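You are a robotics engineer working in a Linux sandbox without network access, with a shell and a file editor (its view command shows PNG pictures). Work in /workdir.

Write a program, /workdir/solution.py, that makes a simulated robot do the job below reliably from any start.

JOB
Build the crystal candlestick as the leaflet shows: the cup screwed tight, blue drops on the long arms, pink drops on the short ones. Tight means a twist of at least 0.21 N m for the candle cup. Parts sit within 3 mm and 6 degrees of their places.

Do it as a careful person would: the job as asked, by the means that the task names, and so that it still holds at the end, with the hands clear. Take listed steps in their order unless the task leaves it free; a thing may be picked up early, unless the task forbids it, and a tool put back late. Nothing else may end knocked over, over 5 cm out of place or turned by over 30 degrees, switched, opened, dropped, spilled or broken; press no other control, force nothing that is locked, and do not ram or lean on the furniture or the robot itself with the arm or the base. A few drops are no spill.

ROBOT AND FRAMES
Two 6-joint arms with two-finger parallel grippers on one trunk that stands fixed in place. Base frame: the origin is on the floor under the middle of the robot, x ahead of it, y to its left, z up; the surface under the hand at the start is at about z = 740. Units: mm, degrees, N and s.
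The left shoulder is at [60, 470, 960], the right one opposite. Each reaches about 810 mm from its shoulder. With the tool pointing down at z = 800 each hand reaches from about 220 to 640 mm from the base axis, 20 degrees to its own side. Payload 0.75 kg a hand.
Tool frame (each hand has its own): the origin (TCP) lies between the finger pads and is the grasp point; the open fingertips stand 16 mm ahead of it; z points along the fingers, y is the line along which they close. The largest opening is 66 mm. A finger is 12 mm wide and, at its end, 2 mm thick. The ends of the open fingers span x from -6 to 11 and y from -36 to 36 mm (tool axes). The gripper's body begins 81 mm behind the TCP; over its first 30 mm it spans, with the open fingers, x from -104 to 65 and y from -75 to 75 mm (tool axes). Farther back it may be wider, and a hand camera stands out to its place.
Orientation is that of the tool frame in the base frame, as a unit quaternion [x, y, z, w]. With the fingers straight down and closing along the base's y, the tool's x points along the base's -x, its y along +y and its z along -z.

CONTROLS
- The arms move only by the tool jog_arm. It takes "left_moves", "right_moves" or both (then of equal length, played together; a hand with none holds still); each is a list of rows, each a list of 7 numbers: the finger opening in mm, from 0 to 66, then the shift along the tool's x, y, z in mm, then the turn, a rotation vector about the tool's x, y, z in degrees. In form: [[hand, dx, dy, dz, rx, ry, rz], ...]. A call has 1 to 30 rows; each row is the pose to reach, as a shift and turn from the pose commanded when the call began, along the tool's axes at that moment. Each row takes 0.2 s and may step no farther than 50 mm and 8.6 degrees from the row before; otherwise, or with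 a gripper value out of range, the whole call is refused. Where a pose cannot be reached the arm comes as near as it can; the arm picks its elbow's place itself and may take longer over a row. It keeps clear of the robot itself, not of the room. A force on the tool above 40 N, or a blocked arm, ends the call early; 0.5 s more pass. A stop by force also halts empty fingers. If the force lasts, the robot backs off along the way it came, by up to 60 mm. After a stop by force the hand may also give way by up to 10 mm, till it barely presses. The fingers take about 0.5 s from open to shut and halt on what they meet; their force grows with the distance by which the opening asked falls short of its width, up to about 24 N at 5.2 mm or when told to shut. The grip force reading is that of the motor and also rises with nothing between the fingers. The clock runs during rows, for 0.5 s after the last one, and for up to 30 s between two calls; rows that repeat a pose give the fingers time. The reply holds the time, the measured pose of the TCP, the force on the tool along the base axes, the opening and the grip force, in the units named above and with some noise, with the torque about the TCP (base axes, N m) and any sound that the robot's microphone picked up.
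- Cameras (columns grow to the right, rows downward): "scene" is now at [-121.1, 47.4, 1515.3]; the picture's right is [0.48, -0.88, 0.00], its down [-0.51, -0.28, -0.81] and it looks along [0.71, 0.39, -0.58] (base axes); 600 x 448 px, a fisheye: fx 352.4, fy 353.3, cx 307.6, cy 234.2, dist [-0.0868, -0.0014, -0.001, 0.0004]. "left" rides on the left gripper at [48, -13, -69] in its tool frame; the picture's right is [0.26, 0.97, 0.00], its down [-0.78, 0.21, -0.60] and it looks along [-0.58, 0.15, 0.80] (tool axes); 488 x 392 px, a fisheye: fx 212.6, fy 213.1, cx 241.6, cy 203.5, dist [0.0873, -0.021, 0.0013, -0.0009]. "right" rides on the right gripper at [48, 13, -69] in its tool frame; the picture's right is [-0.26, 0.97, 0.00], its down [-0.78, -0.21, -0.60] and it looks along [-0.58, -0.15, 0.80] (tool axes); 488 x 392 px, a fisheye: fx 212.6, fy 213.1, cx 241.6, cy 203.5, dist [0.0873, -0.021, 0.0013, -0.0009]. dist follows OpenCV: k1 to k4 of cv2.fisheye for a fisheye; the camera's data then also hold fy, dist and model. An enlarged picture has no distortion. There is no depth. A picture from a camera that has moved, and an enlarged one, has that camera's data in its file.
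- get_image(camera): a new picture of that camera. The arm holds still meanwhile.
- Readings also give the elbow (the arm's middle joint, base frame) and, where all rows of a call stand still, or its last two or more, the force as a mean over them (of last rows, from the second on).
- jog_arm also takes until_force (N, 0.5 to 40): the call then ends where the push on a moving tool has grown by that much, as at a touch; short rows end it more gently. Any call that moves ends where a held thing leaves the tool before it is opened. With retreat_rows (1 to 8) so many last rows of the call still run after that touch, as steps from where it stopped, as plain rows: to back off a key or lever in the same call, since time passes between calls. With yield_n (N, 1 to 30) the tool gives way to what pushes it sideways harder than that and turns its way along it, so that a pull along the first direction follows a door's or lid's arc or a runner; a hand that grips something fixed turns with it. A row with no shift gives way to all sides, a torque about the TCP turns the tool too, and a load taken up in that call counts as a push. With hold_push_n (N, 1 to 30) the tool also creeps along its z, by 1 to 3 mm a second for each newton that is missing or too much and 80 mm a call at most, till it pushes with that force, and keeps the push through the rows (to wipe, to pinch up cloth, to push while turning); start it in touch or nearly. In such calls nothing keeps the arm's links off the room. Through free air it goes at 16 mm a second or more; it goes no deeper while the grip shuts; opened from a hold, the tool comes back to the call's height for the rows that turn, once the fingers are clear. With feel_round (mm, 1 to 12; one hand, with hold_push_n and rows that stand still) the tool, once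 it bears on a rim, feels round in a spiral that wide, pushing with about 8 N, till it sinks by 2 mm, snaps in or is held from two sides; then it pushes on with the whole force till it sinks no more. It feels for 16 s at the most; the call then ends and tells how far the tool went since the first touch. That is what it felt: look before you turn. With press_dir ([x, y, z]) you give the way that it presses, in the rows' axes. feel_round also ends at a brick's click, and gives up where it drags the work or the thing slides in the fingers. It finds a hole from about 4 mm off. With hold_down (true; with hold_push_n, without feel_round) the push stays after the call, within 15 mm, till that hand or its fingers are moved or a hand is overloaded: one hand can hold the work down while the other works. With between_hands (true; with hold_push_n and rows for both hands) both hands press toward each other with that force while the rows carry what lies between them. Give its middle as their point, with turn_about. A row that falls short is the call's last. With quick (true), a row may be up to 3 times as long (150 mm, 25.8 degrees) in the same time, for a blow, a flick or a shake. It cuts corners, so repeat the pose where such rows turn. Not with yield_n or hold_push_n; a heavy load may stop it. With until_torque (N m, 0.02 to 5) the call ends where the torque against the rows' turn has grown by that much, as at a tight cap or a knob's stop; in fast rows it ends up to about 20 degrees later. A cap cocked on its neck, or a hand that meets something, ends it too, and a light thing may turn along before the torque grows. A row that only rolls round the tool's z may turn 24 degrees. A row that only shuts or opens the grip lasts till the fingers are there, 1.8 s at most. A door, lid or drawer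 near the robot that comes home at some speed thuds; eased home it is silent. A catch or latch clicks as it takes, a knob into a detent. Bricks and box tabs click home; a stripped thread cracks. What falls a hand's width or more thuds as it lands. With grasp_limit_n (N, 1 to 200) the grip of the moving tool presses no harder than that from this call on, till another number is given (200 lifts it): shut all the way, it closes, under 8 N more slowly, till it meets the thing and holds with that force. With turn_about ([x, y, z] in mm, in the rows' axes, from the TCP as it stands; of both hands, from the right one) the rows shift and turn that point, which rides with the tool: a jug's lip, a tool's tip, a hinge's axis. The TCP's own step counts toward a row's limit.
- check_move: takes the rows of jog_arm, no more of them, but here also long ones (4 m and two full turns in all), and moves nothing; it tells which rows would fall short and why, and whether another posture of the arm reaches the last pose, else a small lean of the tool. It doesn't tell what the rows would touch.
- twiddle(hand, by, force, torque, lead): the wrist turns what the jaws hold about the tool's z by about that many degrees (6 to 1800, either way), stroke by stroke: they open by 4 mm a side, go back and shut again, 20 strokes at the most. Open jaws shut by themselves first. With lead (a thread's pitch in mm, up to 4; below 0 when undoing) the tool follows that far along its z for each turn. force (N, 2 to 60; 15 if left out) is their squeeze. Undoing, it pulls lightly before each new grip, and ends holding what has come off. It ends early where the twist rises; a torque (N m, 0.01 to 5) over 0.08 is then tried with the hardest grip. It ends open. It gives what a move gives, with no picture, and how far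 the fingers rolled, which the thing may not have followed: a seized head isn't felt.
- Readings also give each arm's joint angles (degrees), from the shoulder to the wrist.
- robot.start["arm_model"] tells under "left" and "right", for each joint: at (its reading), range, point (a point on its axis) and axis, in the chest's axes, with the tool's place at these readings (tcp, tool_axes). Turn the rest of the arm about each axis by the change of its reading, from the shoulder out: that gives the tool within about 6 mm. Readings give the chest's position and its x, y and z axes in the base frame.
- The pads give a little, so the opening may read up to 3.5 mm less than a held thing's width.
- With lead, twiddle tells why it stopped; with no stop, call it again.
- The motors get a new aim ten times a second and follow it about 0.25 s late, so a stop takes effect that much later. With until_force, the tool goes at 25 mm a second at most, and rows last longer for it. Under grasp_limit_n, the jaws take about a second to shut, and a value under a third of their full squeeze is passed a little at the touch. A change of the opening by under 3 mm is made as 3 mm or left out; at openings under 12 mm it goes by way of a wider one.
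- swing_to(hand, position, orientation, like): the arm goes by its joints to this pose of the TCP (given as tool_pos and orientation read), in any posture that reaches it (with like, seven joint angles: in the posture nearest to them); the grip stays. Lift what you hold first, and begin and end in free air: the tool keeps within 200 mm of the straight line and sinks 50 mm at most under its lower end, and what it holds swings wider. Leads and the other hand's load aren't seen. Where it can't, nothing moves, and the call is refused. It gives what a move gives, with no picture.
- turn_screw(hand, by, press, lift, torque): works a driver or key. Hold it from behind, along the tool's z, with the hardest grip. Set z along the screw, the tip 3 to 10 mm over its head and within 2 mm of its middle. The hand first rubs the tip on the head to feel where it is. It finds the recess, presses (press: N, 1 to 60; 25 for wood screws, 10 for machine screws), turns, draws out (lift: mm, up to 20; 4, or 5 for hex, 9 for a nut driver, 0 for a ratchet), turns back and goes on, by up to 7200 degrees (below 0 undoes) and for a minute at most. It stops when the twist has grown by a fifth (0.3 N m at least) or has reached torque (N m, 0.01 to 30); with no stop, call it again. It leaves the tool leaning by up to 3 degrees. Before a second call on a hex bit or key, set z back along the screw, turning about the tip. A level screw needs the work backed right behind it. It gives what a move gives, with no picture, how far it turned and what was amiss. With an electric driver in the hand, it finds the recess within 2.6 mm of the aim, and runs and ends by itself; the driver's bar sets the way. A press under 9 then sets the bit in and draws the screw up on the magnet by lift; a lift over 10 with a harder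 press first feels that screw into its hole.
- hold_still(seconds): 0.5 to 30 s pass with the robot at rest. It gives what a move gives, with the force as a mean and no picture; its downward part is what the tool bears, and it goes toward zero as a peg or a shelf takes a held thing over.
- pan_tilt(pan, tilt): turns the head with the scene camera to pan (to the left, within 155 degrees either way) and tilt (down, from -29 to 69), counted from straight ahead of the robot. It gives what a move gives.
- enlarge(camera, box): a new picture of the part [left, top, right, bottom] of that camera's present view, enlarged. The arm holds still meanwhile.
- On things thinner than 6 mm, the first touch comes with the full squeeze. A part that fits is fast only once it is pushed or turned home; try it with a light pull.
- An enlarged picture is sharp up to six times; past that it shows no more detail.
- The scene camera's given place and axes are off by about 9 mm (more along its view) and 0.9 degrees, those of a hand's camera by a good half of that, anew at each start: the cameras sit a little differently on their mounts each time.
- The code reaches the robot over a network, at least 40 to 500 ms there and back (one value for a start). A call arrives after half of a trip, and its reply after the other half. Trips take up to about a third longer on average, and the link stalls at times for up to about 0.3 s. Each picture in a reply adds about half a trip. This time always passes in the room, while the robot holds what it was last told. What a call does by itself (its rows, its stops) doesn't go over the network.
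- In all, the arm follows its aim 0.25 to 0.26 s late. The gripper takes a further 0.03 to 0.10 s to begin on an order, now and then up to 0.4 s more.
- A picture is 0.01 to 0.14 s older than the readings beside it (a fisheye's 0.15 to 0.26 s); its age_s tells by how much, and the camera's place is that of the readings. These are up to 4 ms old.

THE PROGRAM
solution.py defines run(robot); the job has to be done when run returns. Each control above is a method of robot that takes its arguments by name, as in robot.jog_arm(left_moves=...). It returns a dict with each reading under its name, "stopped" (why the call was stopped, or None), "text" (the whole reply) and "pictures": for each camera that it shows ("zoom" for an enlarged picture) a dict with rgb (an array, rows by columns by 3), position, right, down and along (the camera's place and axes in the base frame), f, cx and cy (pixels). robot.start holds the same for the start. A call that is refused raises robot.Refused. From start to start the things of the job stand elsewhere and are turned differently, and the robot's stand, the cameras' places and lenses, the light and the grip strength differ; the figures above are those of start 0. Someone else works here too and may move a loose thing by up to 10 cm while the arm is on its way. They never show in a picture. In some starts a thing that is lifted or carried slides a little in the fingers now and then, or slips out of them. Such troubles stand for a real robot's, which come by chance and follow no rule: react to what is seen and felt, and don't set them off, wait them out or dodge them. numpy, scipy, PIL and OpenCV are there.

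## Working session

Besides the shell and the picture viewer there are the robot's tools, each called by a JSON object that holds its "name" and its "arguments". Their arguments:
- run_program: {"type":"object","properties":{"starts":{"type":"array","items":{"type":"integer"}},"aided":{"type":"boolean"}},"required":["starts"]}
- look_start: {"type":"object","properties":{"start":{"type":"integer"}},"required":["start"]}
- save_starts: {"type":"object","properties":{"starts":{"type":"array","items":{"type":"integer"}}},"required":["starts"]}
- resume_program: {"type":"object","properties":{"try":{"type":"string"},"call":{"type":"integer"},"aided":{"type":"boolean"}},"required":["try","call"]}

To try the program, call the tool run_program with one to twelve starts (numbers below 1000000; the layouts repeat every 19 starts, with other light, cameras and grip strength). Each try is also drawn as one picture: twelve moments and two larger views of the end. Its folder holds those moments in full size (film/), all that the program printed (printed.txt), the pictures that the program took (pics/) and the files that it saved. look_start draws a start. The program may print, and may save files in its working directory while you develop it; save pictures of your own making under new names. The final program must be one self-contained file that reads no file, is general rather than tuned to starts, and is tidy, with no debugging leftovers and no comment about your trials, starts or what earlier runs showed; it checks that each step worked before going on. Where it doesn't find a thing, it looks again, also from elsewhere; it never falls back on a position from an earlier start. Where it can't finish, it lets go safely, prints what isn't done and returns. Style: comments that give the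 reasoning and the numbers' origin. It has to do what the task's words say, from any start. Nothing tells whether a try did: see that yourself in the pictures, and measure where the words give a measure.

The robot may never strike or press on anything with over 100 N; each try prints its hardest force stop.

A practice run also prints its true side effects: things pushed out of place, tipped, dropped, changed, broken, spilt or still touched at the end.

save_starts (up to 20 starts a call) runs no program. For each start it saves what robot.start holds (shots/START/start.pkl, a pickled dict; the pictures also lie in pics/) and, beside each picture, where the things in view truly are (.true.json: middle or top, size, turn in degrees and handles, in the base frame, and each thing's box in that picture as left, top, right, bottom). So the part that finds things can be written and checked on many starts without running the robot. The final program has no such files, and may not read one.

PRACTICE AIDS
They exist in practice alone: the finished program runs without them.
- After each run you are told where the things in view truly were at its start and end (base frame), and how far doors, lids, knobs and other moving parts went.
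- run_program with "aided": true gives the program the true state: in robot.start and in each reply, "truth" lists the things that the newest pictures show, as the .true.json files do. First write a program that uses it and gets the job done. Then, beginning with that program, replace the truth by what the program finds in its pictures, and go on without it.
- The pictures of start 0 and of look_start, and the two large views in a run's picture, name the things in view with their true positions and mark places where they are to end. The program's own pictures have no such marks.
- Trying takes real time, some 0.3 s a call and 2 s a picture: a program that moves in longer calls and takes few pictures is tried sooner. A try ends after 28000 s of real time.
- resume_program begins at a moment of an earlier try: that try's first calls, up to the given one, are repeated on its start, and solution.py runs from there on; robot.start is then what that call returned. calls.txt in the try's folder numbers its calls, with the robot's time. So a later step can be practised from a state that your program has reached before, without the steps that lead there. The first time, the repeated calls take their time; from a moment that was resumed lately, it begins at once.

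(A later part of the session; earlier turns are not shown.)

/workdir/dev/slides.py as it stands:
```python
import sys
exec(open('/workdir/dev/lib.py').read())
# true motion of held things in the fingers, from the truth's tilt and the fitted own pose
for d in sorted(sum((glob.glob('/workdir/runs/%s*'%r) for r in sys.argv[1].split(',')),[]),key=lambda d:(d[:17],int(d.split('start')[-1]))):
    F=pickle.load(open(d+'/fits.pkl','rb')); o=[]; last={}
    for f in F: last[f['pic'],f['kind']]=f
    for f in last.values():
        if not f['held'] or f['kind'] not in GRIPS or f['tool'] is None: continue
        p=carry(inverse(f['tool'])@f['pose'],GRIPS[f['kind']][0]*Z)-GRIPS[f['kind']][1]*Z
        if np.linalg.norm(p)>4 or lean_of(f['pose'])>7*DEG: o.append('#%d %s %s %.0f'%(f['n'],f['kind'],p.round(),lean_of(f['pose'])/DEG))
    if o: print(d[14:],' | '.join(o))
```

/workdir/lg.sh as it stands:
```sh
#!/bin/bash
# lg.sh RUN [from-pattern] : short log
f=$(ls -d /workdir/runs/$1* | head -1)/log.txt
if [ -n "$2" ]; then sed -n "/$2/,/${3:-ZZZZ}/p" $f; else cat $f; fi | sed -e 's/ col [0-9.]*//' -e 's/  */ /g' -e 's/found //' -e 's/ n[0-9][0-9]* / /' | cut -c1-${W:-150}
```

{"name": "run_program", "arguments": {"starts": [40,41,42,43,44,45,46,47,48,49,50,51], "aided": true}}

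```text
start 40: the program ran to its end; ended at 232 s after 109 calls; force stops 0; side effects: none; picture: runs/032_start40/film.png
truly, at the start (base frame, mm): candlestick foot middle [331.0, 77.0, 817.0], turned -104.0 degrees; round stem bead middle [207.0, 259.0, 761.0], turned 124.0 degrees; long stem bead middle [465.0, 127.0, 768.0], turned -99.0 degrees; hook crown middle [416.0, 412.0, 748.0], turned 162.0 degrees; candle middle [504.0, -12.0, 775.0], turned -14.0 degrees; long prism drop middle [286.0, -47.0, 789.0], turned 3.0 degrees; long prism drop middle [332.0, -45.0, 789.0], turned 3.0 degrees; long prism drop middle [378.0, -43.0, 789.0], turned 3.0 degrees; long prism drop middle [424.0, -40.0, 789.0], turned 3.0 degrees; short prism drop middle [312.0, -143.0, 778.0], turned -13.0 degrees; short prism drop middle [357.0, -153.0, 778.0], turned -13.0 degrees; short prism drop middle [401.0, -164.0, 778.0], turned -13.0 degrees; short prism drop middle [446.0, -175.0, 778.0], turned -13.0 degrees; candle cup middle [415.0, 203.0, 755.0], turned -48.0 degrees; drop holder middle [355.0, -44.0, 753.0], turned -87.0 degrees; drop holder middle [379.0, -159.0, 753.0], turned -103.0 degrees
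truly, at the end (base frame, mm): candlestick foot middle [307.0, 146.0, 817.0], turned -105.0 degrees; round stem bead middle [207.0, 259.0, 761.0], turned 124.0 degrees; long stem bead middle [465.0, 127.0, 768.0], turned -99.0 degrees; hook crown middle [416.0, 412.0, 748.0], turned 162.0 degrees; candle middle [504.0, -12.0, 775.0], turned -14.0 degrees; long prism drop middle [286.0, -47.0, 789.0], turned 3.0 degrees; long prism drop middle [332.0, -45.0, 789.0], turned 3.0 degrees; long prism drop middle [378.0, -43.0, 789.0], turned 3.0 degrees; long prism drop middle [424.0, -40.0, 789.0], turned 3.0 degrees; short prism drop middle [312.0, -143.0, 778.0], turned -13.0 degrees; short prism drop middle [357.0, -153.0, 778.0], turned -13.0 degrees; short prism drop middle [401.0, -164.0, 778.0], turned -13.0 degrees; short prism drop middle [446.0, -175.0, 778.0], turned -13.0 degrees; candle cup middle [469.0, 235.0, 755.0], turned -48.0 degrees; sample sign middle [600.0, 418.0, 757.0], turned -84.0 degrees
Could not put on the round bead: there is no place to set the round bead aside.
Could not put on the round bead: there is no place to set the round bead aside.
Could not put on the round bead: there is no place to set the round bead aside.
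Could not put on the round bead: there is no place to set the round bead aside.
Could not put on the round bead: there is no place to set the round bead aside.
Not done: put on the round bead, put on the long bead, put on the crown, put on the cup, screw the cup tight, hang blue drop 1, hang blue drop 2, hang blue drop 3, hang blue drop 4, hang pink drop 1, hang pink drop 2, hang pink drop 3, hang pink drop 4, look the drops over, put in the candle

start 41: the program ran to its end; ended at 1468 s after 748 calls; force stops 0; side effects: none; picture: runs/032_start41/film.png
truly, at the start (base frame, mm): candlestick foot middle [469.0, 9.0, 817.0], turned -93.0 degrees; round stem bead middle [582.0, -11.0, 761.0], turned -121.0 degrees; long stem bead middle [499.0, -339.0, 768.0], turned 83.0 degrees; hook crown middle [464.0, 249.0, 748.0], turned 167.0 degrees; candle middle [346.0, -32.0, 775.0], turned 165.0 degrees; long prism drop middle [314.0, -106.0, 789.0], turned -10.0 degrees; long prism drop middle [359.0, -114.0, 789.0], turned -10.0 degrees; long prism drop middle [404.0, -123.0, 789.0], turned -10.0 degrees; long prism drop middle [450.0, -131.0, 789.0], turned -10.0 degrees; short prism drop middle [427.0, -209.0, 778.0], turned -8.0 degrees; short prism drop middle [473.0, -216.0, 778.0], turned -8.0 degrees; short prism drop middle [518.0, -222.0, 778.0], turned -8.0 degrees; short prism drop middle [564.0, -229.0, 778.0], turned -8.0 degrees; candle cup middle [599.0, -99.0, 755.0], turned -108.0 degrees; drop holder middle [382.0, -118.0, 753.0], turned -100.0 degrees; drop holder middle [496.0, -219.0, 753.0], turned -98.0 degrees
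truly, at the end (base frame, mm): candlestick foot middle [325.0, 127.0, 817.0], turned 109.0 degrees; round stem bead middle [326.0, 128.0, 793.0], turned 123.0 degrees; long stem bead middle [325.0, 128.0, 842.0], turned -89.0 degrees; hook crown middle [325.0, 127.0, 878.0], turned -71.0 degrees; candle middle [326.0, 127.0, 934.0], turned 97.0 degrees; long prism drop middle [301.0, 197.0, 834.0], turned -72.0 degrees; long prism drop middle [253.0, 102.0, 834.0], turned 16.0 degrees; long prism drop middle [351.0, 54.0, 834.0], turned 108.0 degrees; long prism drop middle [396.0, 152.0, 834.0], turned -161.0 degrees; short prism drop middle [374.0, 104.0, 845.0], turned 153.0 degrees; short prism drop middle [349.0, 176.0, 845.0], turned -116.0 degrees; short prism drop middle [276.0, 150.0, 845.0], turned -27.0 degrees; candle cup middle [325.0, 127.0, 901.0], turned 115.0 degrees; drop holder middle [496.0, -219.0, 753.0], turned -98.0 degrees
The candlestick is built; the cup took 0.30 N m.

start 42: the program ran to its end; ended at 1057 s after 691 calls; force stops 0; side effects: none; picture: runs/032_start42/film.png
truly, at the start (base frame, mm): candlestick foot middle [350.0, 0.0, 817.0], turned 79.0 degrees; round stem bead middle [298.0, 157.0, 761.0], turned -14.0 degrees; long stem bead middle [390.0, 118.0, 768.0], turned 117.0 degrees; hook crown middle [526.0, 115.0, 748.0], turned -96.0 degrees; candle middle [560.0, -14.0, 775.0], turned 91.0 degrees; long prism drop middle [460.0, -112.0, 789.0], turned 1.0 degrees; long prism drop middle [506.0, -111.0, 789.0], turned 1.0 degrees; long prism drop middle [552.0, -110.0, 789.0], turned 1.0 degrees; long prism drop middle [598.0, -109.0, 789.0], turned 1.0 degrees; short prism drop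 middle [427.0, -213.0, 778.0], turned -13.0 degrees; short prism drop middle [472.0, -223.0, 778.0], turned -13.0 degrees; short prism drop middle [516.0, -234.0, 778.0], turned -13.0 degrees; short prism drop middle [561.0, -245.0, 778.0], turned -13.0 degrees; candle cup middle [482.0, -14.0, 755.0], turned 64.0 degrees; drop holder middle [494.0, -229.0, 753.0], turned -103.0 degrees; drop holder middle [529.0, -111.0, 753.0], turned -89.0 degrees
truly, at the end (base frame, mm): candlestick foot middle [301.0, 35.0, 817.0], turned 98.0 degrees; round stem bead middle [301.0, 35.0, 793.0], turned 71.0 degrees; long stem bead middle [301.0, 36.0, 842.0], turned 122.0 degrees; hook crown middle [301.0, 35.0, 878.0], turned -82.0 degrees; candle middle [301.0, 35.0, 934.0], turned 116.0 degrees; long prism drop middle [313.0, -40.0, 834.0], turned 98.0 degrees; long prism drop middle [377.0, 47.0, 834.0], turned -172.0 degrees; long prism drop middle [289.0, 110.0, 834.0], turned -82.0 degrees; long prism drop middle [226.0, 23.0, 834.0], turned 8.0 degrees; short prism drop middle [258.0, 66.0, 845.0], turned -37.0 degrees; short prism drop middle [332.0, 79.0, 845.0], turned -127.0 degrees; short prism drop middle [269.0, -9.0, 845.0], turned 53.0 degrees; short prism drop middle [344.0, 4.0, 845.0], turned 143.0 degrees; candle cup middle [301.0, 35.0, 901.0], turned 103.0 degrees; drop holder middle [492.0, -228.0, 753.0], turned -103.0 degrees
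The candlestick is built; the cup took 0.31 N m.

start 43: the program ran to its end; ended at 1595 s after 809 calls; force stops 0; side effects: none; picture: runs/032_start43/film.png
truly, at the start (base frame, mm): candlestick foot middle [550.0, 22.0, 817.0], turned 178.0 degrees; round stem bead middle [314.0, 106.0, 761.0], turned 152.0 degrees; long stem bead middle [572.0, -76.0, 768.0], turned -78.0 degrees; hook crown middle [465.0, 279.0, 748.0], turned 156.0 degrees; candle middle [355.0, -187.0, 775.0], turned 172.0 degrees; long prism drop middle [305.0, -111.0, 789.0], turned 28.0 degrees; long prism drop middle [346.0, -90.0, 789.0], turned 28.0 degrees; long prism drop middle [387.0, -68.0, 789.0], turned 28.0 degrees; long prism drop middle [427.0, -47.0, 789.0], turned 28.0 degrees; short prism drop middle [431.0, -284.0, 778.0], turned 22.0 degrees; short prism drop middle [473.0, -266.0, 778.0], turned 22.0 degrees; short prism drop middle [516.0, -249.0, 778.0], turned 22.0 degrees; short prism drop middle [558.0, -232.0, 778.0], turned 22.0 degrees; candle cup middle [428.0, 34.0, 755.0], turned 89.0 degrees; drop holder middle [366.0, -79.0, 753.0], turned -62.0 degrees; drop holder middle [494.0, -258.0, 753.0], turned -68.0 degrees
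truly, at the end (base frame, mm): candlestick foot middle [323.0, 107.0, 817.0], turned 145.0 degrees; round stem bead middle [323.0, 107.0, 793.0], turned -129.0 degrees; long stem bead middle [322.0, 108.0, 842.0], turned -105.0 degrees; hook crown middle [323.0, 108.0, 878.0], turned 55.0 degrees; candle middle [323.0, 107.0, 934.0], turned -102.0 degrees; long prism drop middle [261.0, 150.0, 834.0], turned -35.0 degrees; long prism drop middle [280.0, 46.0, 834.0], turned 54.0 degrees; long prism drop middle [385.0, 65.0, 834.0], turned 145.0 degrees; long prism drop middle [366.0, 170.0, 834.0], turned -125.0 degrees; short prism drop middle [312.0, 161.0, 845.0], turned -80.0 degrees; short prism drop middle [376.0, 118.0, 845.0], turned -170.0 degrees; short prism drop middle [269.0, 97.0, 845.0], turned 10.0 degrees; short prism drop middle [332.0, 54.0, 845.0], turned 99.0 degrees; candle cup middle [323.0, 107.0, 901.0], turned 43.0 degrees; drop holder middle [493.0, -259.0, 753.0], turned -68.0 degrees
The candlestick is built; the cup took 0.32 N m.

start 44: the program ran to its end; ended at 1315 s after 752 calls; force stops 0; side effects: none; picture: runs/032_start44/film.png
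truly, at the start (base frame, mm): candlestick foot middle [444.0, 65.0, 817.0], turned 82.0 degrees; round stem bead middle [317.0, 161.0, 761.0], turned 4.0 degrees; long stem bead middle [294.0, -294.0, 768.0], turned -91.0 degrees; hook crown middle [505.0, 289.0, 748.0], turned -67.0 degrees; candle middle [455.0, -36.0, 775.0], turned -22.0 degrees; long prism drop middle [330.0, -128.0, 789.0], turned 9.0 degrees; long prism drop middle [375.0, -121.0, 789.0], turned 9.0 degrees; long prism drop middle [421.0, -115.0, 789.0], turned 9.0 degrees; long prism drop middle [466.0, -108.0, 789.0], turned 9.0 degrees; short prism drop middle [367.0, -206.0, 778.0], turned -11.0 degrees; short prism drop middle [412.0, -215.0, 778.0], turned -11.0 degrees; short prism drop middle [457.0, -224.0, 778.0], turned -11.0 degrees; short prism drop middle [502.0, -233.0, 778.0], turned -11.0 degrees; candle cup middle [290.0, -21.0, 755.0], turned -50.0 degrees; drop holder middle [435.0, -219.0, 753.0], turned -101.0 degrees; drop holder middle [398.0, -118.0, 753.0], turned -81.0 degrees
truly, at the end (base frame, mm): candlestick foot middle [428.0, 126.0, 817.0], turned -68.0 degrees; round stem bead middle [428.0, 127.0, 793.0], turned -40.0 degrees; long stem bead middle [428.0, 126.0, 842.0], turned 23.0 degrees; hook crown middle [428.0, 126.0, 878.0], turned 111.0 degrees; candle middle [428.0, 126.0, 934.0], turned 52.0 degrees; long prism drop middle [400.0, 195.0, 834.0], turned -71.0 degrees; long prism drop middle [358.0, 98.0, 834.0], turned 21.0 degrees; long prism drop middle [455.0, 55.0, 834.0], turned 111.0 degrees; long prism drop middle [498.0, 153.0, 834.0], turned -159.0 degrees; short prism drop middle [477.0, 105.0, 845.0], turned 156.0 degrees;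 short prism drop middle [449.0, 176.0, 845.0], turned -114.0 degrees; short prism drop middle [377.0, 147.0, 845.0], turned -24.0 degrees; short prism drop middle [407.0, 76.0, 845.0], turned 66.0 degrees; candle cup middle [428.0, 126.0, 901.0], turned 151.0 degrees; drop holder middle [433.0, -221.0, 753.0], turned -102.0 degrees
The candlestick is built; the cup took 0.29 N m.

start 45: the program ran to its end; ended at 1116 s after 705 calls; force stops 0; side effects: none; picture: runs/032_start45/film.png
truly, at the start (base frame, mm): candlestick foot middle [554.0, 59.0, 817.0], turned -110.0 degrees; round stem bead middle [302.0, 259.0, 761.0], turned -116.0 degrees; long stem bead middle [326.0, -194.0, 768.0], turned -122.0 degrees; hook crown middle [459.0, 283.0, 748.0], turned 98.0 degrees; candle middle [331.0, 121.0, 775.0], turned -80.0 degrees; long prism drop middle [313.0, 3.0, 789.0], turned -26.0 degrees; long prism drop middle [354.0, -17.0, 789.0], turned -26.0 degrees; long prism drop middle [395.0, -38.0, 789.0], turned -26.0 degrees; long prism drop middle [436.0, -58.0, 789.0], turned -26.0 degrees; short prism drop middle [424.0, -230.0, 778.0], turned 11.0 degrees; short prism drop middle [469.0, -221.0, 778.0], turned 11.0 degrees; short prism drop middle [515.0, -212.0, 778.0], turned 11.0 degrees; short prism drop middle [560.0, -203.0, 778.0], turned 11.0 degrees; candle cup middle [406.0, 84.0, 755.0], turned -9.0 degrees; drop holder middle [374.0, -27.0, 753.0], turned -116.0 degrees; drop holder middle [492.0, -216.0, 753.0], turned -79.0 degrees
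truly, at the end (base frame, mm): candlestick foot middle [355.0, 152.0, 817.0], turned -65.0 degrees; round stem bead middle [356.0, 151.0, 793.0], turned 27.0 degrees; long stem bead middle [355.0, 152.0, 842.0], turned -87.0 degrees; hook crown middle [355.0, 152.0, 878.0], turned 115.0 degrees; candle middle [355.0, 151.0, 934.0], turned -80.0 degrees; long prism drop middle [288.0, 119.0, 834.0], turned 25.0 degrees; long prism drop middle [423.0, 183.0, 834.0], turned 26.0 degrees; long prism drop middle [388.0, 84.0, 834.0], turned 116.0 degrees; long prism drop middle [322.0, 220.0, 834.0], turned -65.0 degrees; short prism drop middle [407.0, 134.0, 845.0], turned 159.0 degrees; short prism drop middle [373.0, 204.0, 845.0], turned -110.0 degrees; short prism drop middle [304.0, 169.0, 845.0], turned -20.0 degrees; candle cup middle [355.0, 152.0, 901.0], turned -15.0 degrees; drop holder middle [491.0, -218.0, 753.0], turned -79.0 degrees
Could not put on the round bead: the left arm was stopped: stopped in row 6 (left hand): the held thing left the tool; the commanded pose is now the measured one.
The candlestick is built; the cup took 0.29 N m.

start 46: the program ran to its end; ended at 1345 s after 707 calls; force stops 0; side effects: none; picture: runs/032_start46/film.png
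truly, at the start (base frame, mm): candlestick foot middle [399.0, 54.0, 817.0], turned 1.0 degrees; round stem bead middle [397.0, 224.0, 761.0], turned -103.0 degrees; long stem bead middle [527.0, 25.0, 768.0], turned -26.0 degrees; hook crown middle [562.0, 246.0, 748.0], turned 82.0 degrees; candle middle [611.0, 93.0, 775.0], turned 73.0 degrees; long prism drop middle [503.0, -92.0, 789.0], turned -2.0 degrees; long prism drop middle [549.0, -93.0, 789.0], turned -2.0 degrees; long prism drop middle [595.0, -95.0, 789.0], turned -2.0 degrees; long prism drop middle [641.0, -97.0, 789.0], turned -2.0 degrees; short prism drop middle [309.0, -233.0, 778.0], turned -17.0 degrees; short prism drop middle [353.0, -246.0, 778.0], turned -17.0 degrees; short prism drop middle [397.0, -260.0, 778.0], turned -17.0 degrees; short prism drop middle [441.0, -273.0, 778.0], turned -17.0 degrees; candle cup middle [324.0, -145.0, 755.0], turned 102.0 degrees; drop holder middle [375.0, -253.0, 753.0], turned -107.0 degrees; drop holder middle [572.0, -94.0, 753.0], turned -92.0 degrees
truly, at the end (base frame, mm): candlestick foot middle [315.0, 84.0, 817.0], turned -49.0 degrees; round stem bead middle [315.0, 84.0, 793.0], turned -31.0 degrees; long stem bead middle [315.0, 83.0, 842.0], turned -99.0 degrees; hook crown middle [314.0, 84.0, 878.0], turned 40.0 degrees; candle middle [314.0, 84.0, 934.0], turned 58.0 degrees; long prism drop middle [258.0, 35.0, 834.0], turned 40.0 degrees; long prism drop middle [364.0, 26.0, 834.0], turned 130.0 degrees; long prism drop middle [372.0, 133.0, 834.0], turned -139.0 degrees; long prism drop middle [265.0, 141.0, 834.0], turned -50.0 degrees; short prism drop middle [318.0, 137.0, 845.0], turned -95.0 degrees; short prism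 drop middle [368.0, 80.0, 845.0], turned 175.0 degrees; short prism drop middle [261.0, 87.0, 845.0], turned -5.0 degrees; short prism drop middle [311.0, 30.0, 845.0], turned 85.0 degrees; candle cup middle [315.0, 84.0, 901.0], turned 121.0 degrees; drop holder middle [374.0, -253.0, 753.0], turned -107.0 degrees
Could not put on the round bead: the round bead is not where it was.
The candlestick is built; the cup took 0.33 N m.

start 47: the program ran to its end; ended at 1307 s after 743 calls; force stops 0; side effects: none; picture: runs/032_start47/film.png
truly, at the start (base frame, mm): candlestick foot middle [525.0, -2.0, 817.0], turned 157.0 degrees; round stem bead middle [346.0, 54.0, 761.0], turned -131.0 degrees; long stem bead middle [632.0, -129.0, 768.0], turned 3.0 degrees; hook crown middle [533.0, 240.0, 748.0], turned 23.0 degrees; candle middle [368.0, -76.0, 775.0], turned 72.0 degrees; long prism drop middle [467.0, -192.0, 789.0], turned -7.0 degrees; long prism drop middle [513.0, -197.0, 789.0], turned -7.0 degrees; long prism drop middle [559.0, -202.0, 789.0], turned -7.0 degrees; long prism drop middle [604.0, -207.0, 789.0], turned -7.0 degrees; short prism drop middle [333.0, -298.0, 778.0], turned 10.0 degrees; short prism drop middle [378.0, -290.0, 778.0], turned 10.0 degrees; short prism drop middle [424.0, -282.0, 778.0], turned 10.0 degrees; short prism drop middle [469.0, -275.0, 778.0], turned 10.0 degrees; candle cup middle [313.0, -49.0, 755.0], turned 166.0 degrees; drop holder middle [401.0, -286.0, 753.0], turned -80.0 degrees; drop holder middle [536.0, -199.0, 753.0], turned -97.0 degrees
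truly, at the end (base frame, mm): candlestick foot middle [311.0, 107.0, 817.0], turned 48.0 degrees; round stem bead middle [311.0, 108.0, 793.0], turned -119.0 degrees; long stem bead middle [311.0, 107.0, 842.0], turned -54.0 degrees; hook crown middle [311.0, 107.0, 878.0], turned -132.0 degrees; candle middle [311.0, 108.0, 934.0], turned 38.0 degrees; long prism drop middle [255.0, 155.0, 834.0], turned -41.0 degrees; long prism drop middle [262.0, 51.0, 834.0], turned 48.0 degrees; long prism drop middle [368.0, 57.0, 834.0], turned 139.0 degrees; long prism drop middle [360.0, 164.0, 834.0], turned -133.0 degrees; short prism drop middle [256.0, 103.0, 845.0], turned 2.0 degrees; short prism drop middle [314.0, 52.0, 845.0], turned 93.0 degrees; candle cup middle [311.0, 107.0, 901.0], turned 41.0 degrees; drop holder middle [400.0, -286.0, 753.0], turned -80.0 degrees
The candlestick is built; the cup took 0.32 N m.

start 48: the program ran to its end; ended at 1164 s after 766 calls; force stops 0; side effects: none; picture: runs/032_start48/film.png
truly, at the start (base frame, mm): candlestick foot middle [544.0, 20.0, 817.0], turned -164.0 degrees; round stem bead middle [318.0, 161.0, 761.0], turned -98.0 degrees; long stem bead middle [350.0, 7.0, 768.0], turned -18.0 degrees; hook crown middle [477.0, 246.0, 748.0], turned 89.0 degrees; candle middle [586.0, -289.0, 775.0], turned -93.0 degrees; long prism drop middle [404.0, -104.0, 789.0], turned 5.0 degrees; long prism drop middle [450.0, -100.0, 789.0], turned 5.0 degrees; long prism drop middle [496.0, -95.0, 789.0], turned 5.0 degrees; long prism drop middle [541.0, -91.0, 789.0], turned 5.0 degrees; short prism drop middle [436.0, -180.0, 778.0], turned 0.0 degrees; short prism drop middle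 [482.0, -180.0, 778.0], turned 0.0 degrees; short prism drop middle [528.0, -181.0, 778.0], turned 0.0 degrees; short prism drop middle [574.0, -181.0, 778.0], turned 0.0 degrees; candle cup middle [347.0, -199.0, 755.0], turned 46.0 degrees; drop holder middle [505.0, -180.0, 753.0], turned -90.0 degrees; drop holder middle [473.0, -97.0, 753.0], turned -85.0 degrees
truly, at the end (base frame, mm): candlestick foot middle [344.0, 120.0, 817.0], turned 21.0 degrees; round stem bead middle [345.0, 120.0, 793.0], turned -66.0 degrees; long stem bead middle [345.0, 120.0, 842.0], turned -138.0 degrees; hook crown middle [345.0, 120.0, 878.0], turned -70.0 degrees; candle middle [345.0, 121.0, 934.0], turned -82.0 degrees; long prism drop middle [318.0, 190.0, 834.0], turned -72.0 degrees; long prism drop middle [274.0, 93.0, 834.0], turned 20.0 degrees; long prism drop middle [371.0, 50.0, 834.0], turned 110.0 degrees; long prism drop middle [416.0, 147.0, 834.0], turned -161.0 degrees; short prism drop middle [394.0, 98.0, 845.0], turned 154.0 degrees; short prism drop middle [367.0, 169.0, 845.0], turned -115.0 degrees; short prism drop middle [294.0, 143.0, 845.0], turned -25.0 degrees; short prism drop middle [323.0, 71.0, 845.0], turned 64.0 degrees; candle cup middle [344.0, 120.0, 901.0], turned -155.0 degrees
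The candlestick is built; the cup took 0.27 N m.

start 49: the program ran to its end; ended at 1089 s after 710 calls; force stops 0; side effects: none; picture: runs/032_start49/film.png
truly, at the start (base frame, mm): candlestick foot middle [403.0, 22.0, 817.0], turned 13.0 degrees; round stem bead middle [467.0, 177.0, 761.0], turned -71.0 degrees; long stem bead middle [277.0, -224.0, 768.0], turned -116.0 degrees; hook crown middle [379.0, 375.0, 748.0], turned -102.0 degrees; candle middle [403.0, 118.0, 775.0], turned -114.0 degrees; long prism drop middle [380.0, -136.0, 789.0], turned 10.0 degrees; long prism drop middle [426.0, -127.0, 789.0], turned 10.0 degrees; long prism drop middle [471.0, -119.0, 789.0], turned 10.0 degrees; long prism drop middle [516.0, -111.0, 789.0], turned 10.0 degrees; short prism drop middle [377.0, -235.0, 778.0], turned 12.0 degrees; short prism drop middle [422.0, -226.0, 778.0], turned 12.0 degrees; short prism drop middle [467.0, -217.0, 778.0], turned 12.0 degrees; short prism drop middle [512.0, -208.0, 778.0], turned 12.0 degrees; candle cup middle [564.0, 83.0, 755.0], turned 28.0 degrees; drop holder middle [448.0, -123.0, 753.0], turned -80.0 degrees; drop holder middle [445.0, -221.0, 753.0], turned -78.0 degrees
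truly, at the end (base frame, mm): candlestick foot middle [346.0, 64.0, 817.0], turned 36.0 degrees; round stem bead middle [345.0, 64.0, 793.0], turned -31.0 degrees; long stem bead middle [346.0, 63.0, 842.0], turned -158.0 degrees; hook crown middle [346.0, 64.0, 878.0], turned -145.0 degrees; candle middle [345.0, 64.0, 934.0], turned -176.0 degrees; long prism drop middle [391.0, 1.0, 834.0], turned 125.0 degrees; long prism drop middle [284.0, 18.0, 834.0], turned 35.0 degrees; long prism drop middle [406.0, 108.0, 834.0], turned -144.0 degrees; long prism drop middle [301.0, 125.0, 834.0], turned -54.0 degrees; short prism drop middle [354.0, 117.0, 845.0], turned -100.0 degrees; short prism drop middle [398.0, 54.0, 845.0], turned -9.0 degrees; short prism drop middle [291.0, 72.0, 845.0], turned -10.0 degrees; short prism drop middle [337.0, 10.0, 845.0], turned 81.0 degrees; candle cup middle [346.0, 64.0, 901.0], turned 12.0 degrees; drop holder middle [443.0, -222.0, 753.0], turned -79.0 degrees
Could not put on the long bead: the long bead is not where it was.
The candlestick is built; the cup took 0.27 N m.

start 50: the program ran to its end; ended at 1150 s after 726 calls; force stops 0; side effects: none; picture: runs/032_start50/film.png
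truly, at the start (base frame, mm): candlestick foot middle [568.0, 108.0, 817.0], turned 63.0 degrees; round stem bead middle [310.0, 168.0, 761.0], turned -154.0 degrees; long stem bead middle [564.0, -89.0, 768.0], turned -115.0 degrees; hook crown middle [505.0, 340.0, 748.0], turned -165.0 degrees; candle middle [447.0, -22.0, 775.0], turned -92.0 degrees; long prism drop middle [283.0, -86.0, 789.0], turned -6.0 degrees; long prism drop middle [329.0, -91.0, 789.0], turned -6.0 degrees; long prism drop middle [375.0, -95.0, 789.0], turned -6.0 degrees; long prism drop middle [420.0, -100.0, 789.0], turned -6.0 degrees; short prism drop middle [439.0, -169.0, 778.0], turned -2.0 degrees; short prism drop middle [485.0, -170.0, 778.0], turned -2.0 degrees; short prism drop middle [531.0, -171.0, 778.0], turned -2.0 degrees; short prism drop middle [577.0, -172.0, 778.0], turned -2.0 degrees; candle cup middle [418.0, 114.0, 755.0], turned 124.0 degrees; drop holder middle [352.0, -93.0, 753.0], turned -96.0 degrees; drop holder middle [508.0, -170.0, 753.0], turned -92.0 degrees
truly, at the end (base frame, mm): candlestick foot middle [318.0, 100.0, 817.0], turned -29.0 degrees; round stem bead middle [318.0, 100.0, 793.0], turned -134.0 degrees; long stem bead middle [318.0, 99.0, 842.0], turned -163.0 degrees; hook crown middle [318.0, 100.0, 878.0], turned 61.0 degrees; candle middle [318.0, 100.0, 934.0], turned -116.0 degrees; long prism drop middle [252.0, 135.0, 834.0], turned -29.0 degrees; long prism drop middle [386.0, 63.0, 834.0], turned 151.0 degrees; long prism drop middle [282.0, 32.0, 834.0], turned 60.0 degrees; long prism drop middle [355.0, 166.0, 834.0], turned -119.0 degrees; short prism drop middle [302.0, 152.0, 845.0], turned -74.0 degrees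; short prism drop middle [267.0, 84.0, 845.0], turned 16.0 degrees; short prism drop middle [334.0, 48.0, 845.0], turned 106.0 degrees; candle cup middle [318.0, 100.0, 901.0], turned 6.0 degrees
Could not stand the foot within reach: the round bead is not where it was.
The candlestick is built; the cup took 0.28 N m.

start 51: the program ran to its end; ended at 1277 s after 810 calls; force stops 0; side effects: none; picture: runs/032_start51/film.png
truly, at the start (base frame, mm): candlestick foot middle [581.0, 199.0, 817.0], turned -84.0 degrees; round stem bead middle [334.0, 233.0, 761.0], turned 8.0 degrees; long stem bead middle [431.0, 123.0, 768.0], turned 53.0 degrees; hook crown middle [582.0, 385.0, 748.0], turned -90.0 degrees; candle middle [428.0, 258.0, 775.0], turned 46.0 degrees; long prism drop middle [361.0, -38.0, 789.0], turned 16.0 degrees; long prism drop middle [405.0, -26.0, 789.0], turned 16.0 degrees; long prism drop middle [450.0, -13.0, 789.0], turned 16.0 degrees; long prism drop middle [494.0, -1.0, 789.0], turned 16.0 degrees; short prism drop middle [349.0, -144.0, 778.0], turned -17.0 degrees; short prism drop middle [393.0, -157.0, 778.0], turned -17.0 degrees; short prism drop middle [437.0, -171.0, 778.0], turned -17.0 degrees; short prism drop middle [481.0, -184.0, 778.0], turned -17.0 degrees; candle cup middle [287.0, 38.0, 755.0], turned -36.0 degrees; drop holder middle [415.0, -164.0, 753.0], turned -107.0 degrees; drop holder middle [427.0, -20.0, 753.0], turned -74.0 degrees
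truly, at the end (base frame, mm): candlestick foot middle [319.0, 122.0, 817.0], turned 120.0 degrees; round stem bead middle [319.0, 122.0, 793.0], turned -10.0 degrees; long stem bead middle [320.0, 122.0, 842.0], turned -72.0 degrees; hook crown middle [319.0, 122.0, 878.0], turned 120.0 degrees; candle middle [320.0, 122.0, 934.0], turned 15.0 degrees; long prism drop middle [281.0, 188.0, 834.0], turned -60.0 degrees; long prism drop middle [358.0, 58.0, 834.0], turned 120.0 degrees; long prism drop middle [256.0, 84.0, 834.0], turned 30.0 degrees; long prism drop middle [385.0, 162.0, 834.0], turned -151.0 degrees; short prism drop middle [267.0, 135.0, 845.0], turned -15.0 degrees; candle cup middle [319.0, 122.0, 901.0], turned 54.0 degrees
Could not stand the foot within reach: the long bead is not where it was.
The candlestick is built; the cup took 0.32 N m.
```

```bash
cd /workdir; python3 rep.py 032 130; python3 dev/slides.py 032 | cut -c1-250; grep -n "survey\|site\|table from\|==" runs/032_start40/log.txt | cut -c1-150 | head -40
```

```text
032_start40 | tight  | strokes 0 | turns  | off  (0) | seat 0 | aims 0 | rej {'fingers': 1}
     == call 87 t 144 SETBACK put on the round bead there is no place to set the round bead aside
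     == call 93 t 167 SETBACK put on the round bead there is no place to set the round bead aside
     == call 97 t 184 SETBACK put on the round bead there is no place to set the round bead aside
     == call 101 t 200 SETBACK put on the round bead there is no place to set the round bead aside
     == call 105 t 216 SETBACK put on the round bead there is no place to set the round bead aside
032_start41 | tight 0.30 | strokes 5 | turns 90 90 90 60 90 90 | off  (7) | seat 9 | aims 5 | dev -2.0 0.2 1.5 -0.7 0.1 0.6 0.1 0.1 tilt<=3 yaw<=3 | rej {'fingers': 2}
032_start42 | tight 0.31 | strokes 5 | turns 105 90 45 75 | off  (6) | seat 8 | aims 5 | dev 0.0 0.9 0.0 0.0 -1.0 -0.2 0.4 -1.0 tilt<=3 yaw<=0 | rej {}
032_start43 | tight 0.25 0.32 | strokes 5 | turns 135 105 90 105 | off 13 -12 12 (9) | seat 9 | aims 6 | dev -0.8 -1.0 -0.8 -0.1 0.6 0.0 1.0 0.3 tilt<=3 yaw<=1 | rej {'fingers': 1}
        NOT THREADED [-0.3  0.4  8.8] TRUE r-L -10.8 off 0.4 ringz 3.0 yaw 0 tilt 1/0
032_start44 | tight 0.22 0.29 | strokes 5 | turns 105 90 75 60 90 90 | off  (7) | seat 8 | aims 5 | dev -1.5 -0.6 0.0 -1.0 -0.7 0.2 1.2 0.2 tilt<=4 yaw<=3 | rej {'fingers': 1, 'candle': 2}
032_start45 | tight 0.29 | strokes 5 | turns 90 90 75 | off -8 (6) | seat 8 | aims 5 | dev -1.3 -1.3 -0.4 -0.4 1.0 1.0 -0.2 1.0 tilt<=3 yaw<=1 | rej {'fingers': 2}
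           call {} STOP: stopped in row 6 (left hand): the held thing left the tool; the commanded pose is now the measured one F [-1.2
     == call 110 t 190 SETBACK put on the round bead the left arm was stopped: stopped in row 6 (left hand): the held thing left the to
032_start46 | tight 0.33 | strokes 5 | turns 30 105 75 90 90 | off  (6) | seat 8 | aims 5 | dev -1.2 0.3 -0.5 -0.5 -0.9 -0.4 -0.4 0.1 tilt<=4 yaw<=1 | rej {'fingers': 2, 'round bead': 2}
     == call 73 t 149 SETBACK put on the round bead the round bead is not where it was
032_start47 | tight 0.32 | strokes 5 | turns 60 120 45 60 75 90 | off -8 (8) | seat 8 | aims 5 | dev -2.2 -1.6 -0.2 -0.8 0.1 0.1 1.1 1.1 tilt<=3 yaw<=1 | rej {'fingers': 1}
032_start48 | tight 0.27 | strokes 5 | turns 60 75 75 75 90 75 | off -8 -11 (7) | seat 9 | aims 5 | dev -1.2 -0.5 -1.2 0.4 0.2 -0.1 1.5 -0.5 tilt<=3 yaw<=3 | rej {}
032_start49 | tight 0.27 | strokes 5 | turns 75 75 75 90 | off  (6) | seat 8 | aims 5 | dev 1.4 1.2 -1.6 -0.2 -0.4 -1.0 1.6 0.7 tilt<=4 yaw<=1 | rej {'fingers': 3, 'candle': 1, 'long bead': 2}
     == call 120 t 193 SETBACK put on the long bead the long bead is not where it was
032_start50 | tight 0.28 | strokes 5 | turns 240 120 75 | off  (3) | seat 9 | aims 5 | dev -1.3 1.4 0.9 -0.3 0.1 0.4 -0.5 0.4 tilt<=4 yaw<=1 | rej {'fingers': 1, 'round bead': 2}
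     == call 54 t 92 SETBACK stand the foot within reach the round bead is not where it was
032_start51 | tight 0.12 0.32 | strokes 5 | turns 60 195 135 90 | off  (6) | seat 10 | aims 7 | dev 0.2 -1.1 -2.4 1.2 1.8 0.8 -0.4 -0.4 tilt<=3 yaw<=1 | rej {'fingers': 1, 'long bead': 2}
     == call 58 t 97 SETBACK stand the foot within reach the long bead is not where it was
1:== call 0 t 0 MARK find the parts None
2:survey foot 0.9 [325.  76. 740.]
3:survey crown 0.66 [418. 407. 740.]
5:survey round bead 0.43 [700. 420. 740.]
6:survey long bead 0.93 [451. 120. 740.]
7:survey candle 1.0 [490. -21. 740.]
8:survey cup 1.0 [403. 195. 740.]
18:survey blue holder 0.97 [340. -49. 740.]
24:survey pink holder 0.98 [ 362. -165.  740.]
25:table from 210.0 to [695. 685. 575. 560. 560. 560. 560. 560. 570.]
83:table from 215.0 to [710. 695. 650. 570. 570. 570. 570. 570. 580.]
84:== call 55 t 88 MARK stand the foot within reach None
85:site [305. 140. 740.] cost 8.2 left 411.0 right 657.4 ['cup']
86:== call 55 t 88 take cup left tilt 0.0
92:== call 64 t 109 set down cup
95:== call 71 t 119 take foot left tilt 0.0
101:== call 80 t 134 set down foot
104:== call 87 t 144 MARK put on the round bead None
105:== call 87 t 144 SETBACK put on the round bead there is no place to set the round bead aside
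112:== call 93 t 167 MARK put on the round bead None
113:== call 93 t 167 SETBACK put on the round bead there is no place to set the round bead aside
120:== call 97 t 184 MARK put on the round bead None
121:== call 97 t 184 SETBACK put on the round bead there is no place to set the round bead aside
128:== call 101 t 200 MARK put on the round bead None
129:== call 101 t 200 SETBACK put on the round bead there is no place to set the round bead aside
136:== call 105 t 216 MARK put on the round bead None
137:== call 105 t 216 SETBACK put on the round bead there is no place to set the round bead aside
144:== call 109 t 232 END
```

View /workdir/runs/032_start40/film.png

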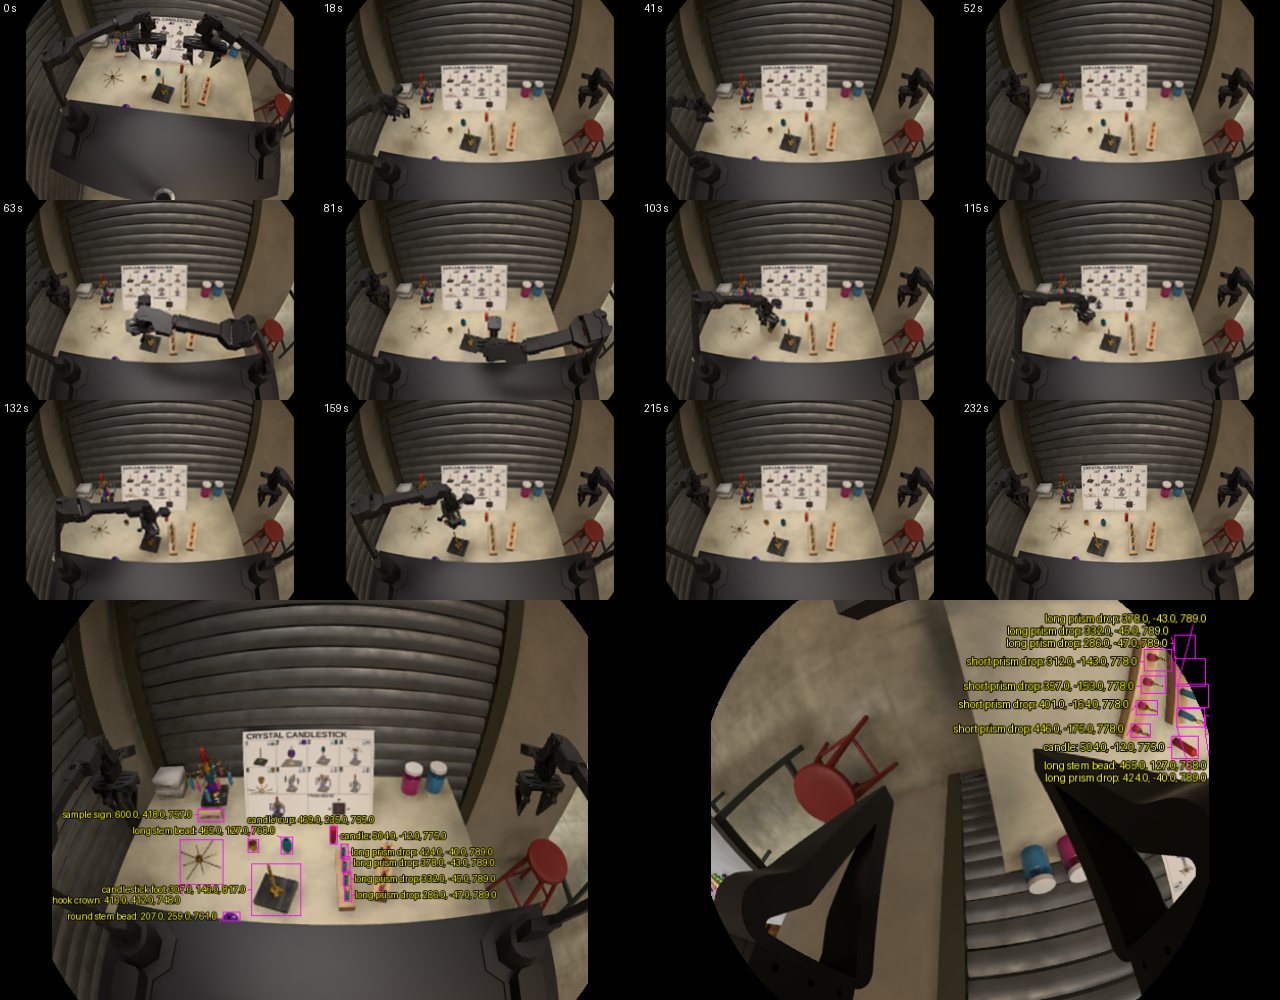

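```bash
cd /workdir && for s in 41 47 51; do echo "-- $s"; grep "inspected" runs/032_start$s/log.txt | awk '{print}' | sed -e 's/  */ /g' | grep blue | cut -c1-130 | tail -4; grep "final blue" runs/032_start$s/log.txt | cut -c1-60; done; echo; ./lg.sh 032_start45 "take round" "bring round" | head -0; grep -n -A22 "left the tool" runs/032_start45/log.txt | sed -e 's/  */ /g' | cut -c1-140 | head -26; grep -n "MARK over\|down to\|tightened\|stroke" runs/032_start51/log.txt | sed -e 's/  */ /g' | cut -c1-170
```

```text
-- 41
 inspected blue True [-1.6 0.1 0.2] [-1.5 0.7 0.2] 1.1 TRUE r-L -10.0 off -0.1 ringz -5.0 yaw -1 tilt 1/0
 inspected blue True [1.2 0.2 0.1] [1.3 0.5 0.1] 0.7170153199884135 TRUE r-L -7.8 off 0.2 ringz -5.0 yaw -3 tilt 1/0
 inspected blue True [ 1.3 0.2 -0.2] [ 1.2 1.1 -0.2] 1.8 TRUE r-L -6.5 off 0.8 ringz -5.0 yaw -1 tilt 2/0
 inspected blue True [-0.2 0.3 -0.1] [-0.3 1. -0.1] 1.2 TRUE r-L -8.7 off 0.5 ringz -5.0 yaw 0 tilt 1/0
   final blue TRUE r-L -10.0 off -0.1 ringz -5.0 yaw -1 tilt
   final blue TRUE r-L -7.8 off 0.2 ringz -5.0 yaw -3 tilt 1
   final blue TRUE r-L -6.5 off 0.8 ringz -5.0 yaw -1 tilt 2
   final blue TRUE r-L -8.7 off 0.5 ringz -5.0 yaw 0 tilt 1/
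-- 47
 inspected blue True [-2. 0.1 0.1] [-1.9 1.1 0.1] 2.0 TRUE r-L -10.2 off 1.8 ringz -5.0 yaw 1 tilt 2/0
 inspected blue True [-1.3 0.2 0.1] [-1.4 0.3 0.1] 0.2885299258409965 TRUE r-L -8.9 off 0.3 ringz -5.0 yaw 0 tilt 0/0
 inspected blue True [ 0.3 0. -0. ] [0.1 1.2 0. ] 2.1 TRUE r-L -8.2 off 1.0 ringz -5.0 yaw 1 tilt 2/0
 inspected blue True [-0.6 0.2 0.1] [-0.6 1.4 0.1] 2.2 TRUE r-L -8.8 off 1.7 ringz -5.0 yaw -1 tilt 2/0
   final blue TRUE r-L -10.2 off 1.8 ringz -5.0 yaw 1 tilt 2
   final blue TRUE r-L -9.6 off 1.1 ringz -5.0 yaw 0 tilt 0/
   final blue TRUE r-L -8.2 off 1.0 ringz -5.0 yaw 1 tilt 2/
   final blue TRUE r-L -8.8 off 1.7 ringz -5.0 yaw -1 tilt 2
-- 51
 inspected blue True [0.7 0.2 0.1] [0.8 0.8 0.1] 1.2 TRUE r-L -7.8 off -0.1 ringz -5.0 yaw 0 tilt 1/0
 inspected blue True [-1. 0.3 -0.1] [-1.2 0.8 -0.1] 1.1 TRUE r-L -9.1 off 1.8 ringz -5.0 yaw 0 tilt 1/0
 inspected blue True [-1.2 -0.1 0.1] [-1.2 1. 0.1] 2.2 TRUE r-L -10.4 off 1.4 ringz -5.0 yaw 0 tilt 2/0
 inspected blue True [ 1.1 0.3 -0. ] [ 1.1 1.5 -0. ] 2.0 TRUE r-L -6.8 off 1.6 ringz -5.0 yaw -1 tilt 2/0
   final blue TRUE r-L -7.8 off -0.1 ringz -5.0 yaw 0 tilt 1
   final blue TRUE r-L -9.1 off 1.8 ringz -5.0 yaw 0 tilt 1/
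   final blue TRUE r-L -10.4 off 1.4 ringz -5.0 yaw 0 tilt 2
   final blue TRUE r-L -6.8 off 1.6 ringz -5.0 yaw -1 tilt 2

107: call {} STOP: stopped in row 6 (left hand): the held thing left the tool; the commanded pose is now the measured one F [-1.2, 1.6, 0.7]
108:== call 110 t 190 SETBACK put on the round bead the left arm was stopped: stopped in row 6 (left hand): the held thing left the tool; th
109- fit#72 scene foot n141 found 0.97 col 0.97 mah 1.3 [-2.9 2.1 12.7 -0. 0.2 -0. ] err [ 2.7 5.6 -0.5] yaw 1 tilt 0/0
110- fit#73 scene crown n242 found 0.95 col 0.53 mah 0.0 [-0.1 -0.1 0.5 0. -0.1 -0. ] err [ 1.6 6. -0. ] yaw 0 tilt 0/0
111- fit#74 scene cup n29 found 0.79 col 1.00 mah 0.3 [ 3. 4.4 15.2 -0. -0.4 -0.4] err [2.6 4.2 0.5] yaw 10 tilt 0/0
112- fit#75 scene blue holder n53 found 0.96 col 0.97 mah 0.1 [-0.1 0. -1.8 0. -0. -0. ] 
113- fit#76 scene pink holder n24 found 0.92 col 1.00 mah 0.1 [ 1. 0.3 4.1 0. -0.1 -0.1] 
114-survey round bead 0.95 [301. 259. 740.]
115-== call 119 t 206 MARK put on the round bead None
116-== call 119 t 206 take round bead left tilt 20.0
117- fit#77 left round bead n226 found 0.98 col 1.00 mah 2.1 [ 0.3 -2.2 5.5 -0.3 2.7 -1.9] err [ 1.9 5.1 -0. ] yaw 28 tilt 0/0
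118- fit#78 left round bead n282 found 0.93 col 0.96 mah 1.2 [ 0.2 -0.6 3.4 -0. 0.1 -0. ] err [ 1.8 5. -0. ] yaw 28 tilt 0/0
119- fit#79 left round bead n278 found 0.90 col 0.93 mah 1.2 [ 0.2 -0.1 2. 0.1 0. -0. ] err [ 1.7 4.8 -0. ] yaw 28 tilt 0/0
120- settled 0 [-0.1 -0.2 0.4 0.2 -0.1 0.1]
121- width 45.9
122-== call 128 t 225 bring round bead
123- fit#80 left round bead n268 found 0.88 col 0.81 mah 1.1 [ 0.3 -0. 0.9 1.1 0.7 0.6] err [ 2. 4.9 -0.3] yaw 29 tilt 1/0
124- fit#81 left foot n315 found 0.95 col 0.98 mah 0.2 [-0.8 -0.6 -0. -0. -0.1 0.1] err [ 1.8 5.8 -0.5] yaw 0 tilt 0/0
125- fit#82 left foot n351 found 0.95 col 0.96 mah 1.6 [-0. 0.7 -0.9 -0.1 0.1 -0.1] err [ 1.8 6. -0.5] yaw 1 tilt 0/0
126- fit#83 left round bead n279 found 0.88 col 0.85 mah 0.2 [-0. -0.1 0.9 0.4 0.2 0.1] err [ 2.4 4.5 -0.4] yaw 29 tilt 1/1
127- fit#84 left foot n352 found 0.93 col 0.99 mah 0.7 [-0.1 -0.6 0.8 -0. 0. -0. ] err [ 1.7 6. -0.5] yaw 1 tilt 0/0
128- settled 0 [-0.3 -0.3 0.5 -0.2 -0.2 0.1]
129-== call 137 t 239 MARK over round bead None
130- down to 146.0 is at [ 1.2 0.4 146.6] [0.9, -0.2, 3.6] TRUE [0. 2.] z 147.0 yaw 92 tilt 2/0 foot [352.0, 151.0] -151
129:== call 130 t 239 MARK over round bead None
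130: down to 146.0 is at [ -0.1 1. 144.5] [0.6, -0.3, 3.6] TRUE [-2. 1.] z 145.0 yaw -131 tilt 1/0 foot [320.0, 121.0] -120
131: down to 133.0 is at [ 0.2 -0.3 133. ] [0.4, -0.6, 4.1] TRUE [-2. 0.] z 133.0 yaw -131 tilt 1/0 foot [320.0, 121.0] -120
132: down to 48.0 is at [ 1.1 -0.1 47.9] [0.2, -0.8, 3.9] TRUE [-1. -1.] z 49.0 yaw -131 tilt 1/0 foot [320.0, 121.0] -120
149:== call 157 t 279 MARK over long bead None
150: down to 146.0 is at [ 0.4 0.2 147. ] [0.6, -0.5, 3.2] TRUE [-1. 0.] z 146.0 yaw 168 tilt 1/0 foot [320.0, 121.0] -120
151: down to 133.0 is at [ 0.4 -0.4 133.5] [1.2, -0.4, 3.9] TRUE [-1. 0.] z 133.0 yaw 168 tilt 1/0 foot [320.0, 121.0] -120
152: down to 74.0 is at [ 0.4 -0.4 74.2] [3.1, -3.7, 11.2] TRUE [-1. 0.] z 74.0 yaw 168 tilt 1/0 foot [320.0, 121.0] -120
169:== call 189 t 325 MARK over crown None
170: down to 146.0 is at [ -0.6 0.2 144.3] [-0.6, 0.2, 2.3] TRUE [-1. 0.] z 144.0 yaw 0 tilt 0/0 foot [320.0, 121.0] -120
171: down to 133.0 is at [ -0.5 -0.1 132.2] [1.9, -1.6, 2.8] TRUE [-1. 0.] z 132.0 yaw 0 tilt 0/0 foot [320.0, 121.0] -120
172: down to 130.0 is at [ -0.1 -0.4 130. ] [1.9, -2.1, 9.9] TRUE [ 0. -1.] z 130.0 yaw 0 tilt 0/0 foot [320.0, 121.0] -120
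189:== call 223 t 378 MARK over cup None
190: down to 150.0 is at [ 0.1 -1.2 153.3] [3.2, 7.5, 5.5] TRUE [ 0. -2.] z 153.5 yaw -51 tilt 2/0 foot [320.0, 121.0] -120
197:== call 239 t 394 MARK over cup None
198: down to 150.0 is at [ -0.8 -0.9 152.9] [-2.2, -7.0, 0.3] TRUE [ 0. -1.] z 152.5 yaw -51 tilt 1/0 foot [319.0, 120.0] -120
205:== call 254 t 409 MARK over cup None
206: down to 150.0 is at [ -1.1 0. 150.3] [5.5, 15.3, 10.0] TRUE [0. 0.] z 149.5 yaw -51 tilt 0/0 foot [319.0, 121.0] -120
213: stroke -149.5 TRUE [0. 0.] z 149.5 yaw 10 tilt 0/0 foot [319.0, 121.0] -120
216: stroke -149.2 TRUE [0. 0.] z 148.5 yaw 73 tilt 0/0 foot [319.0, 121.0] -120
219: stroke -149.4 TRUE [0. 0.] z 147.5 yaw 133 tilt 0/0 foot [319.0, 121.0] -120
222: stroke -149.3 TRUE [0. 0.] z 146.5 yaw -166 tilt 0/0 foot [319.0, 121.0] -120
226: stroke -107.9 TRUE [0. 0.] z 145.5 yaw -63 tilt 0/0 foot [318.0, 121.0] -121
234: tightened 0.12224615587560834 TRUE [0. 0.] z 145.5 yaw -63 tilt 0/0 foot [318.0, 121.0] -121
241: tightened 0.3166436649980418 TRUE [0. 0.] z 145.5 yaw -66 tilt 0/0 foot [318.0, 121.0] -121
645:== call 785 t 1258 MARK over candle None
646: down to 170.0 is at [ 0.9 -0.7 169.6] [0.6, -1.0, 3.3] TRUE [1. 0.] z 167.5 yaw -105 tilt 1/0 foot [319.0, 122.0] 120
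647: down to 160.0 is at [ 0.4 -0.2 160.3] [0.7, 0.4, 8.6] TRUE [0. 1.] z 158.5 yaw -105 tilt 1/0 foot [319.0, 122.0] 120
```

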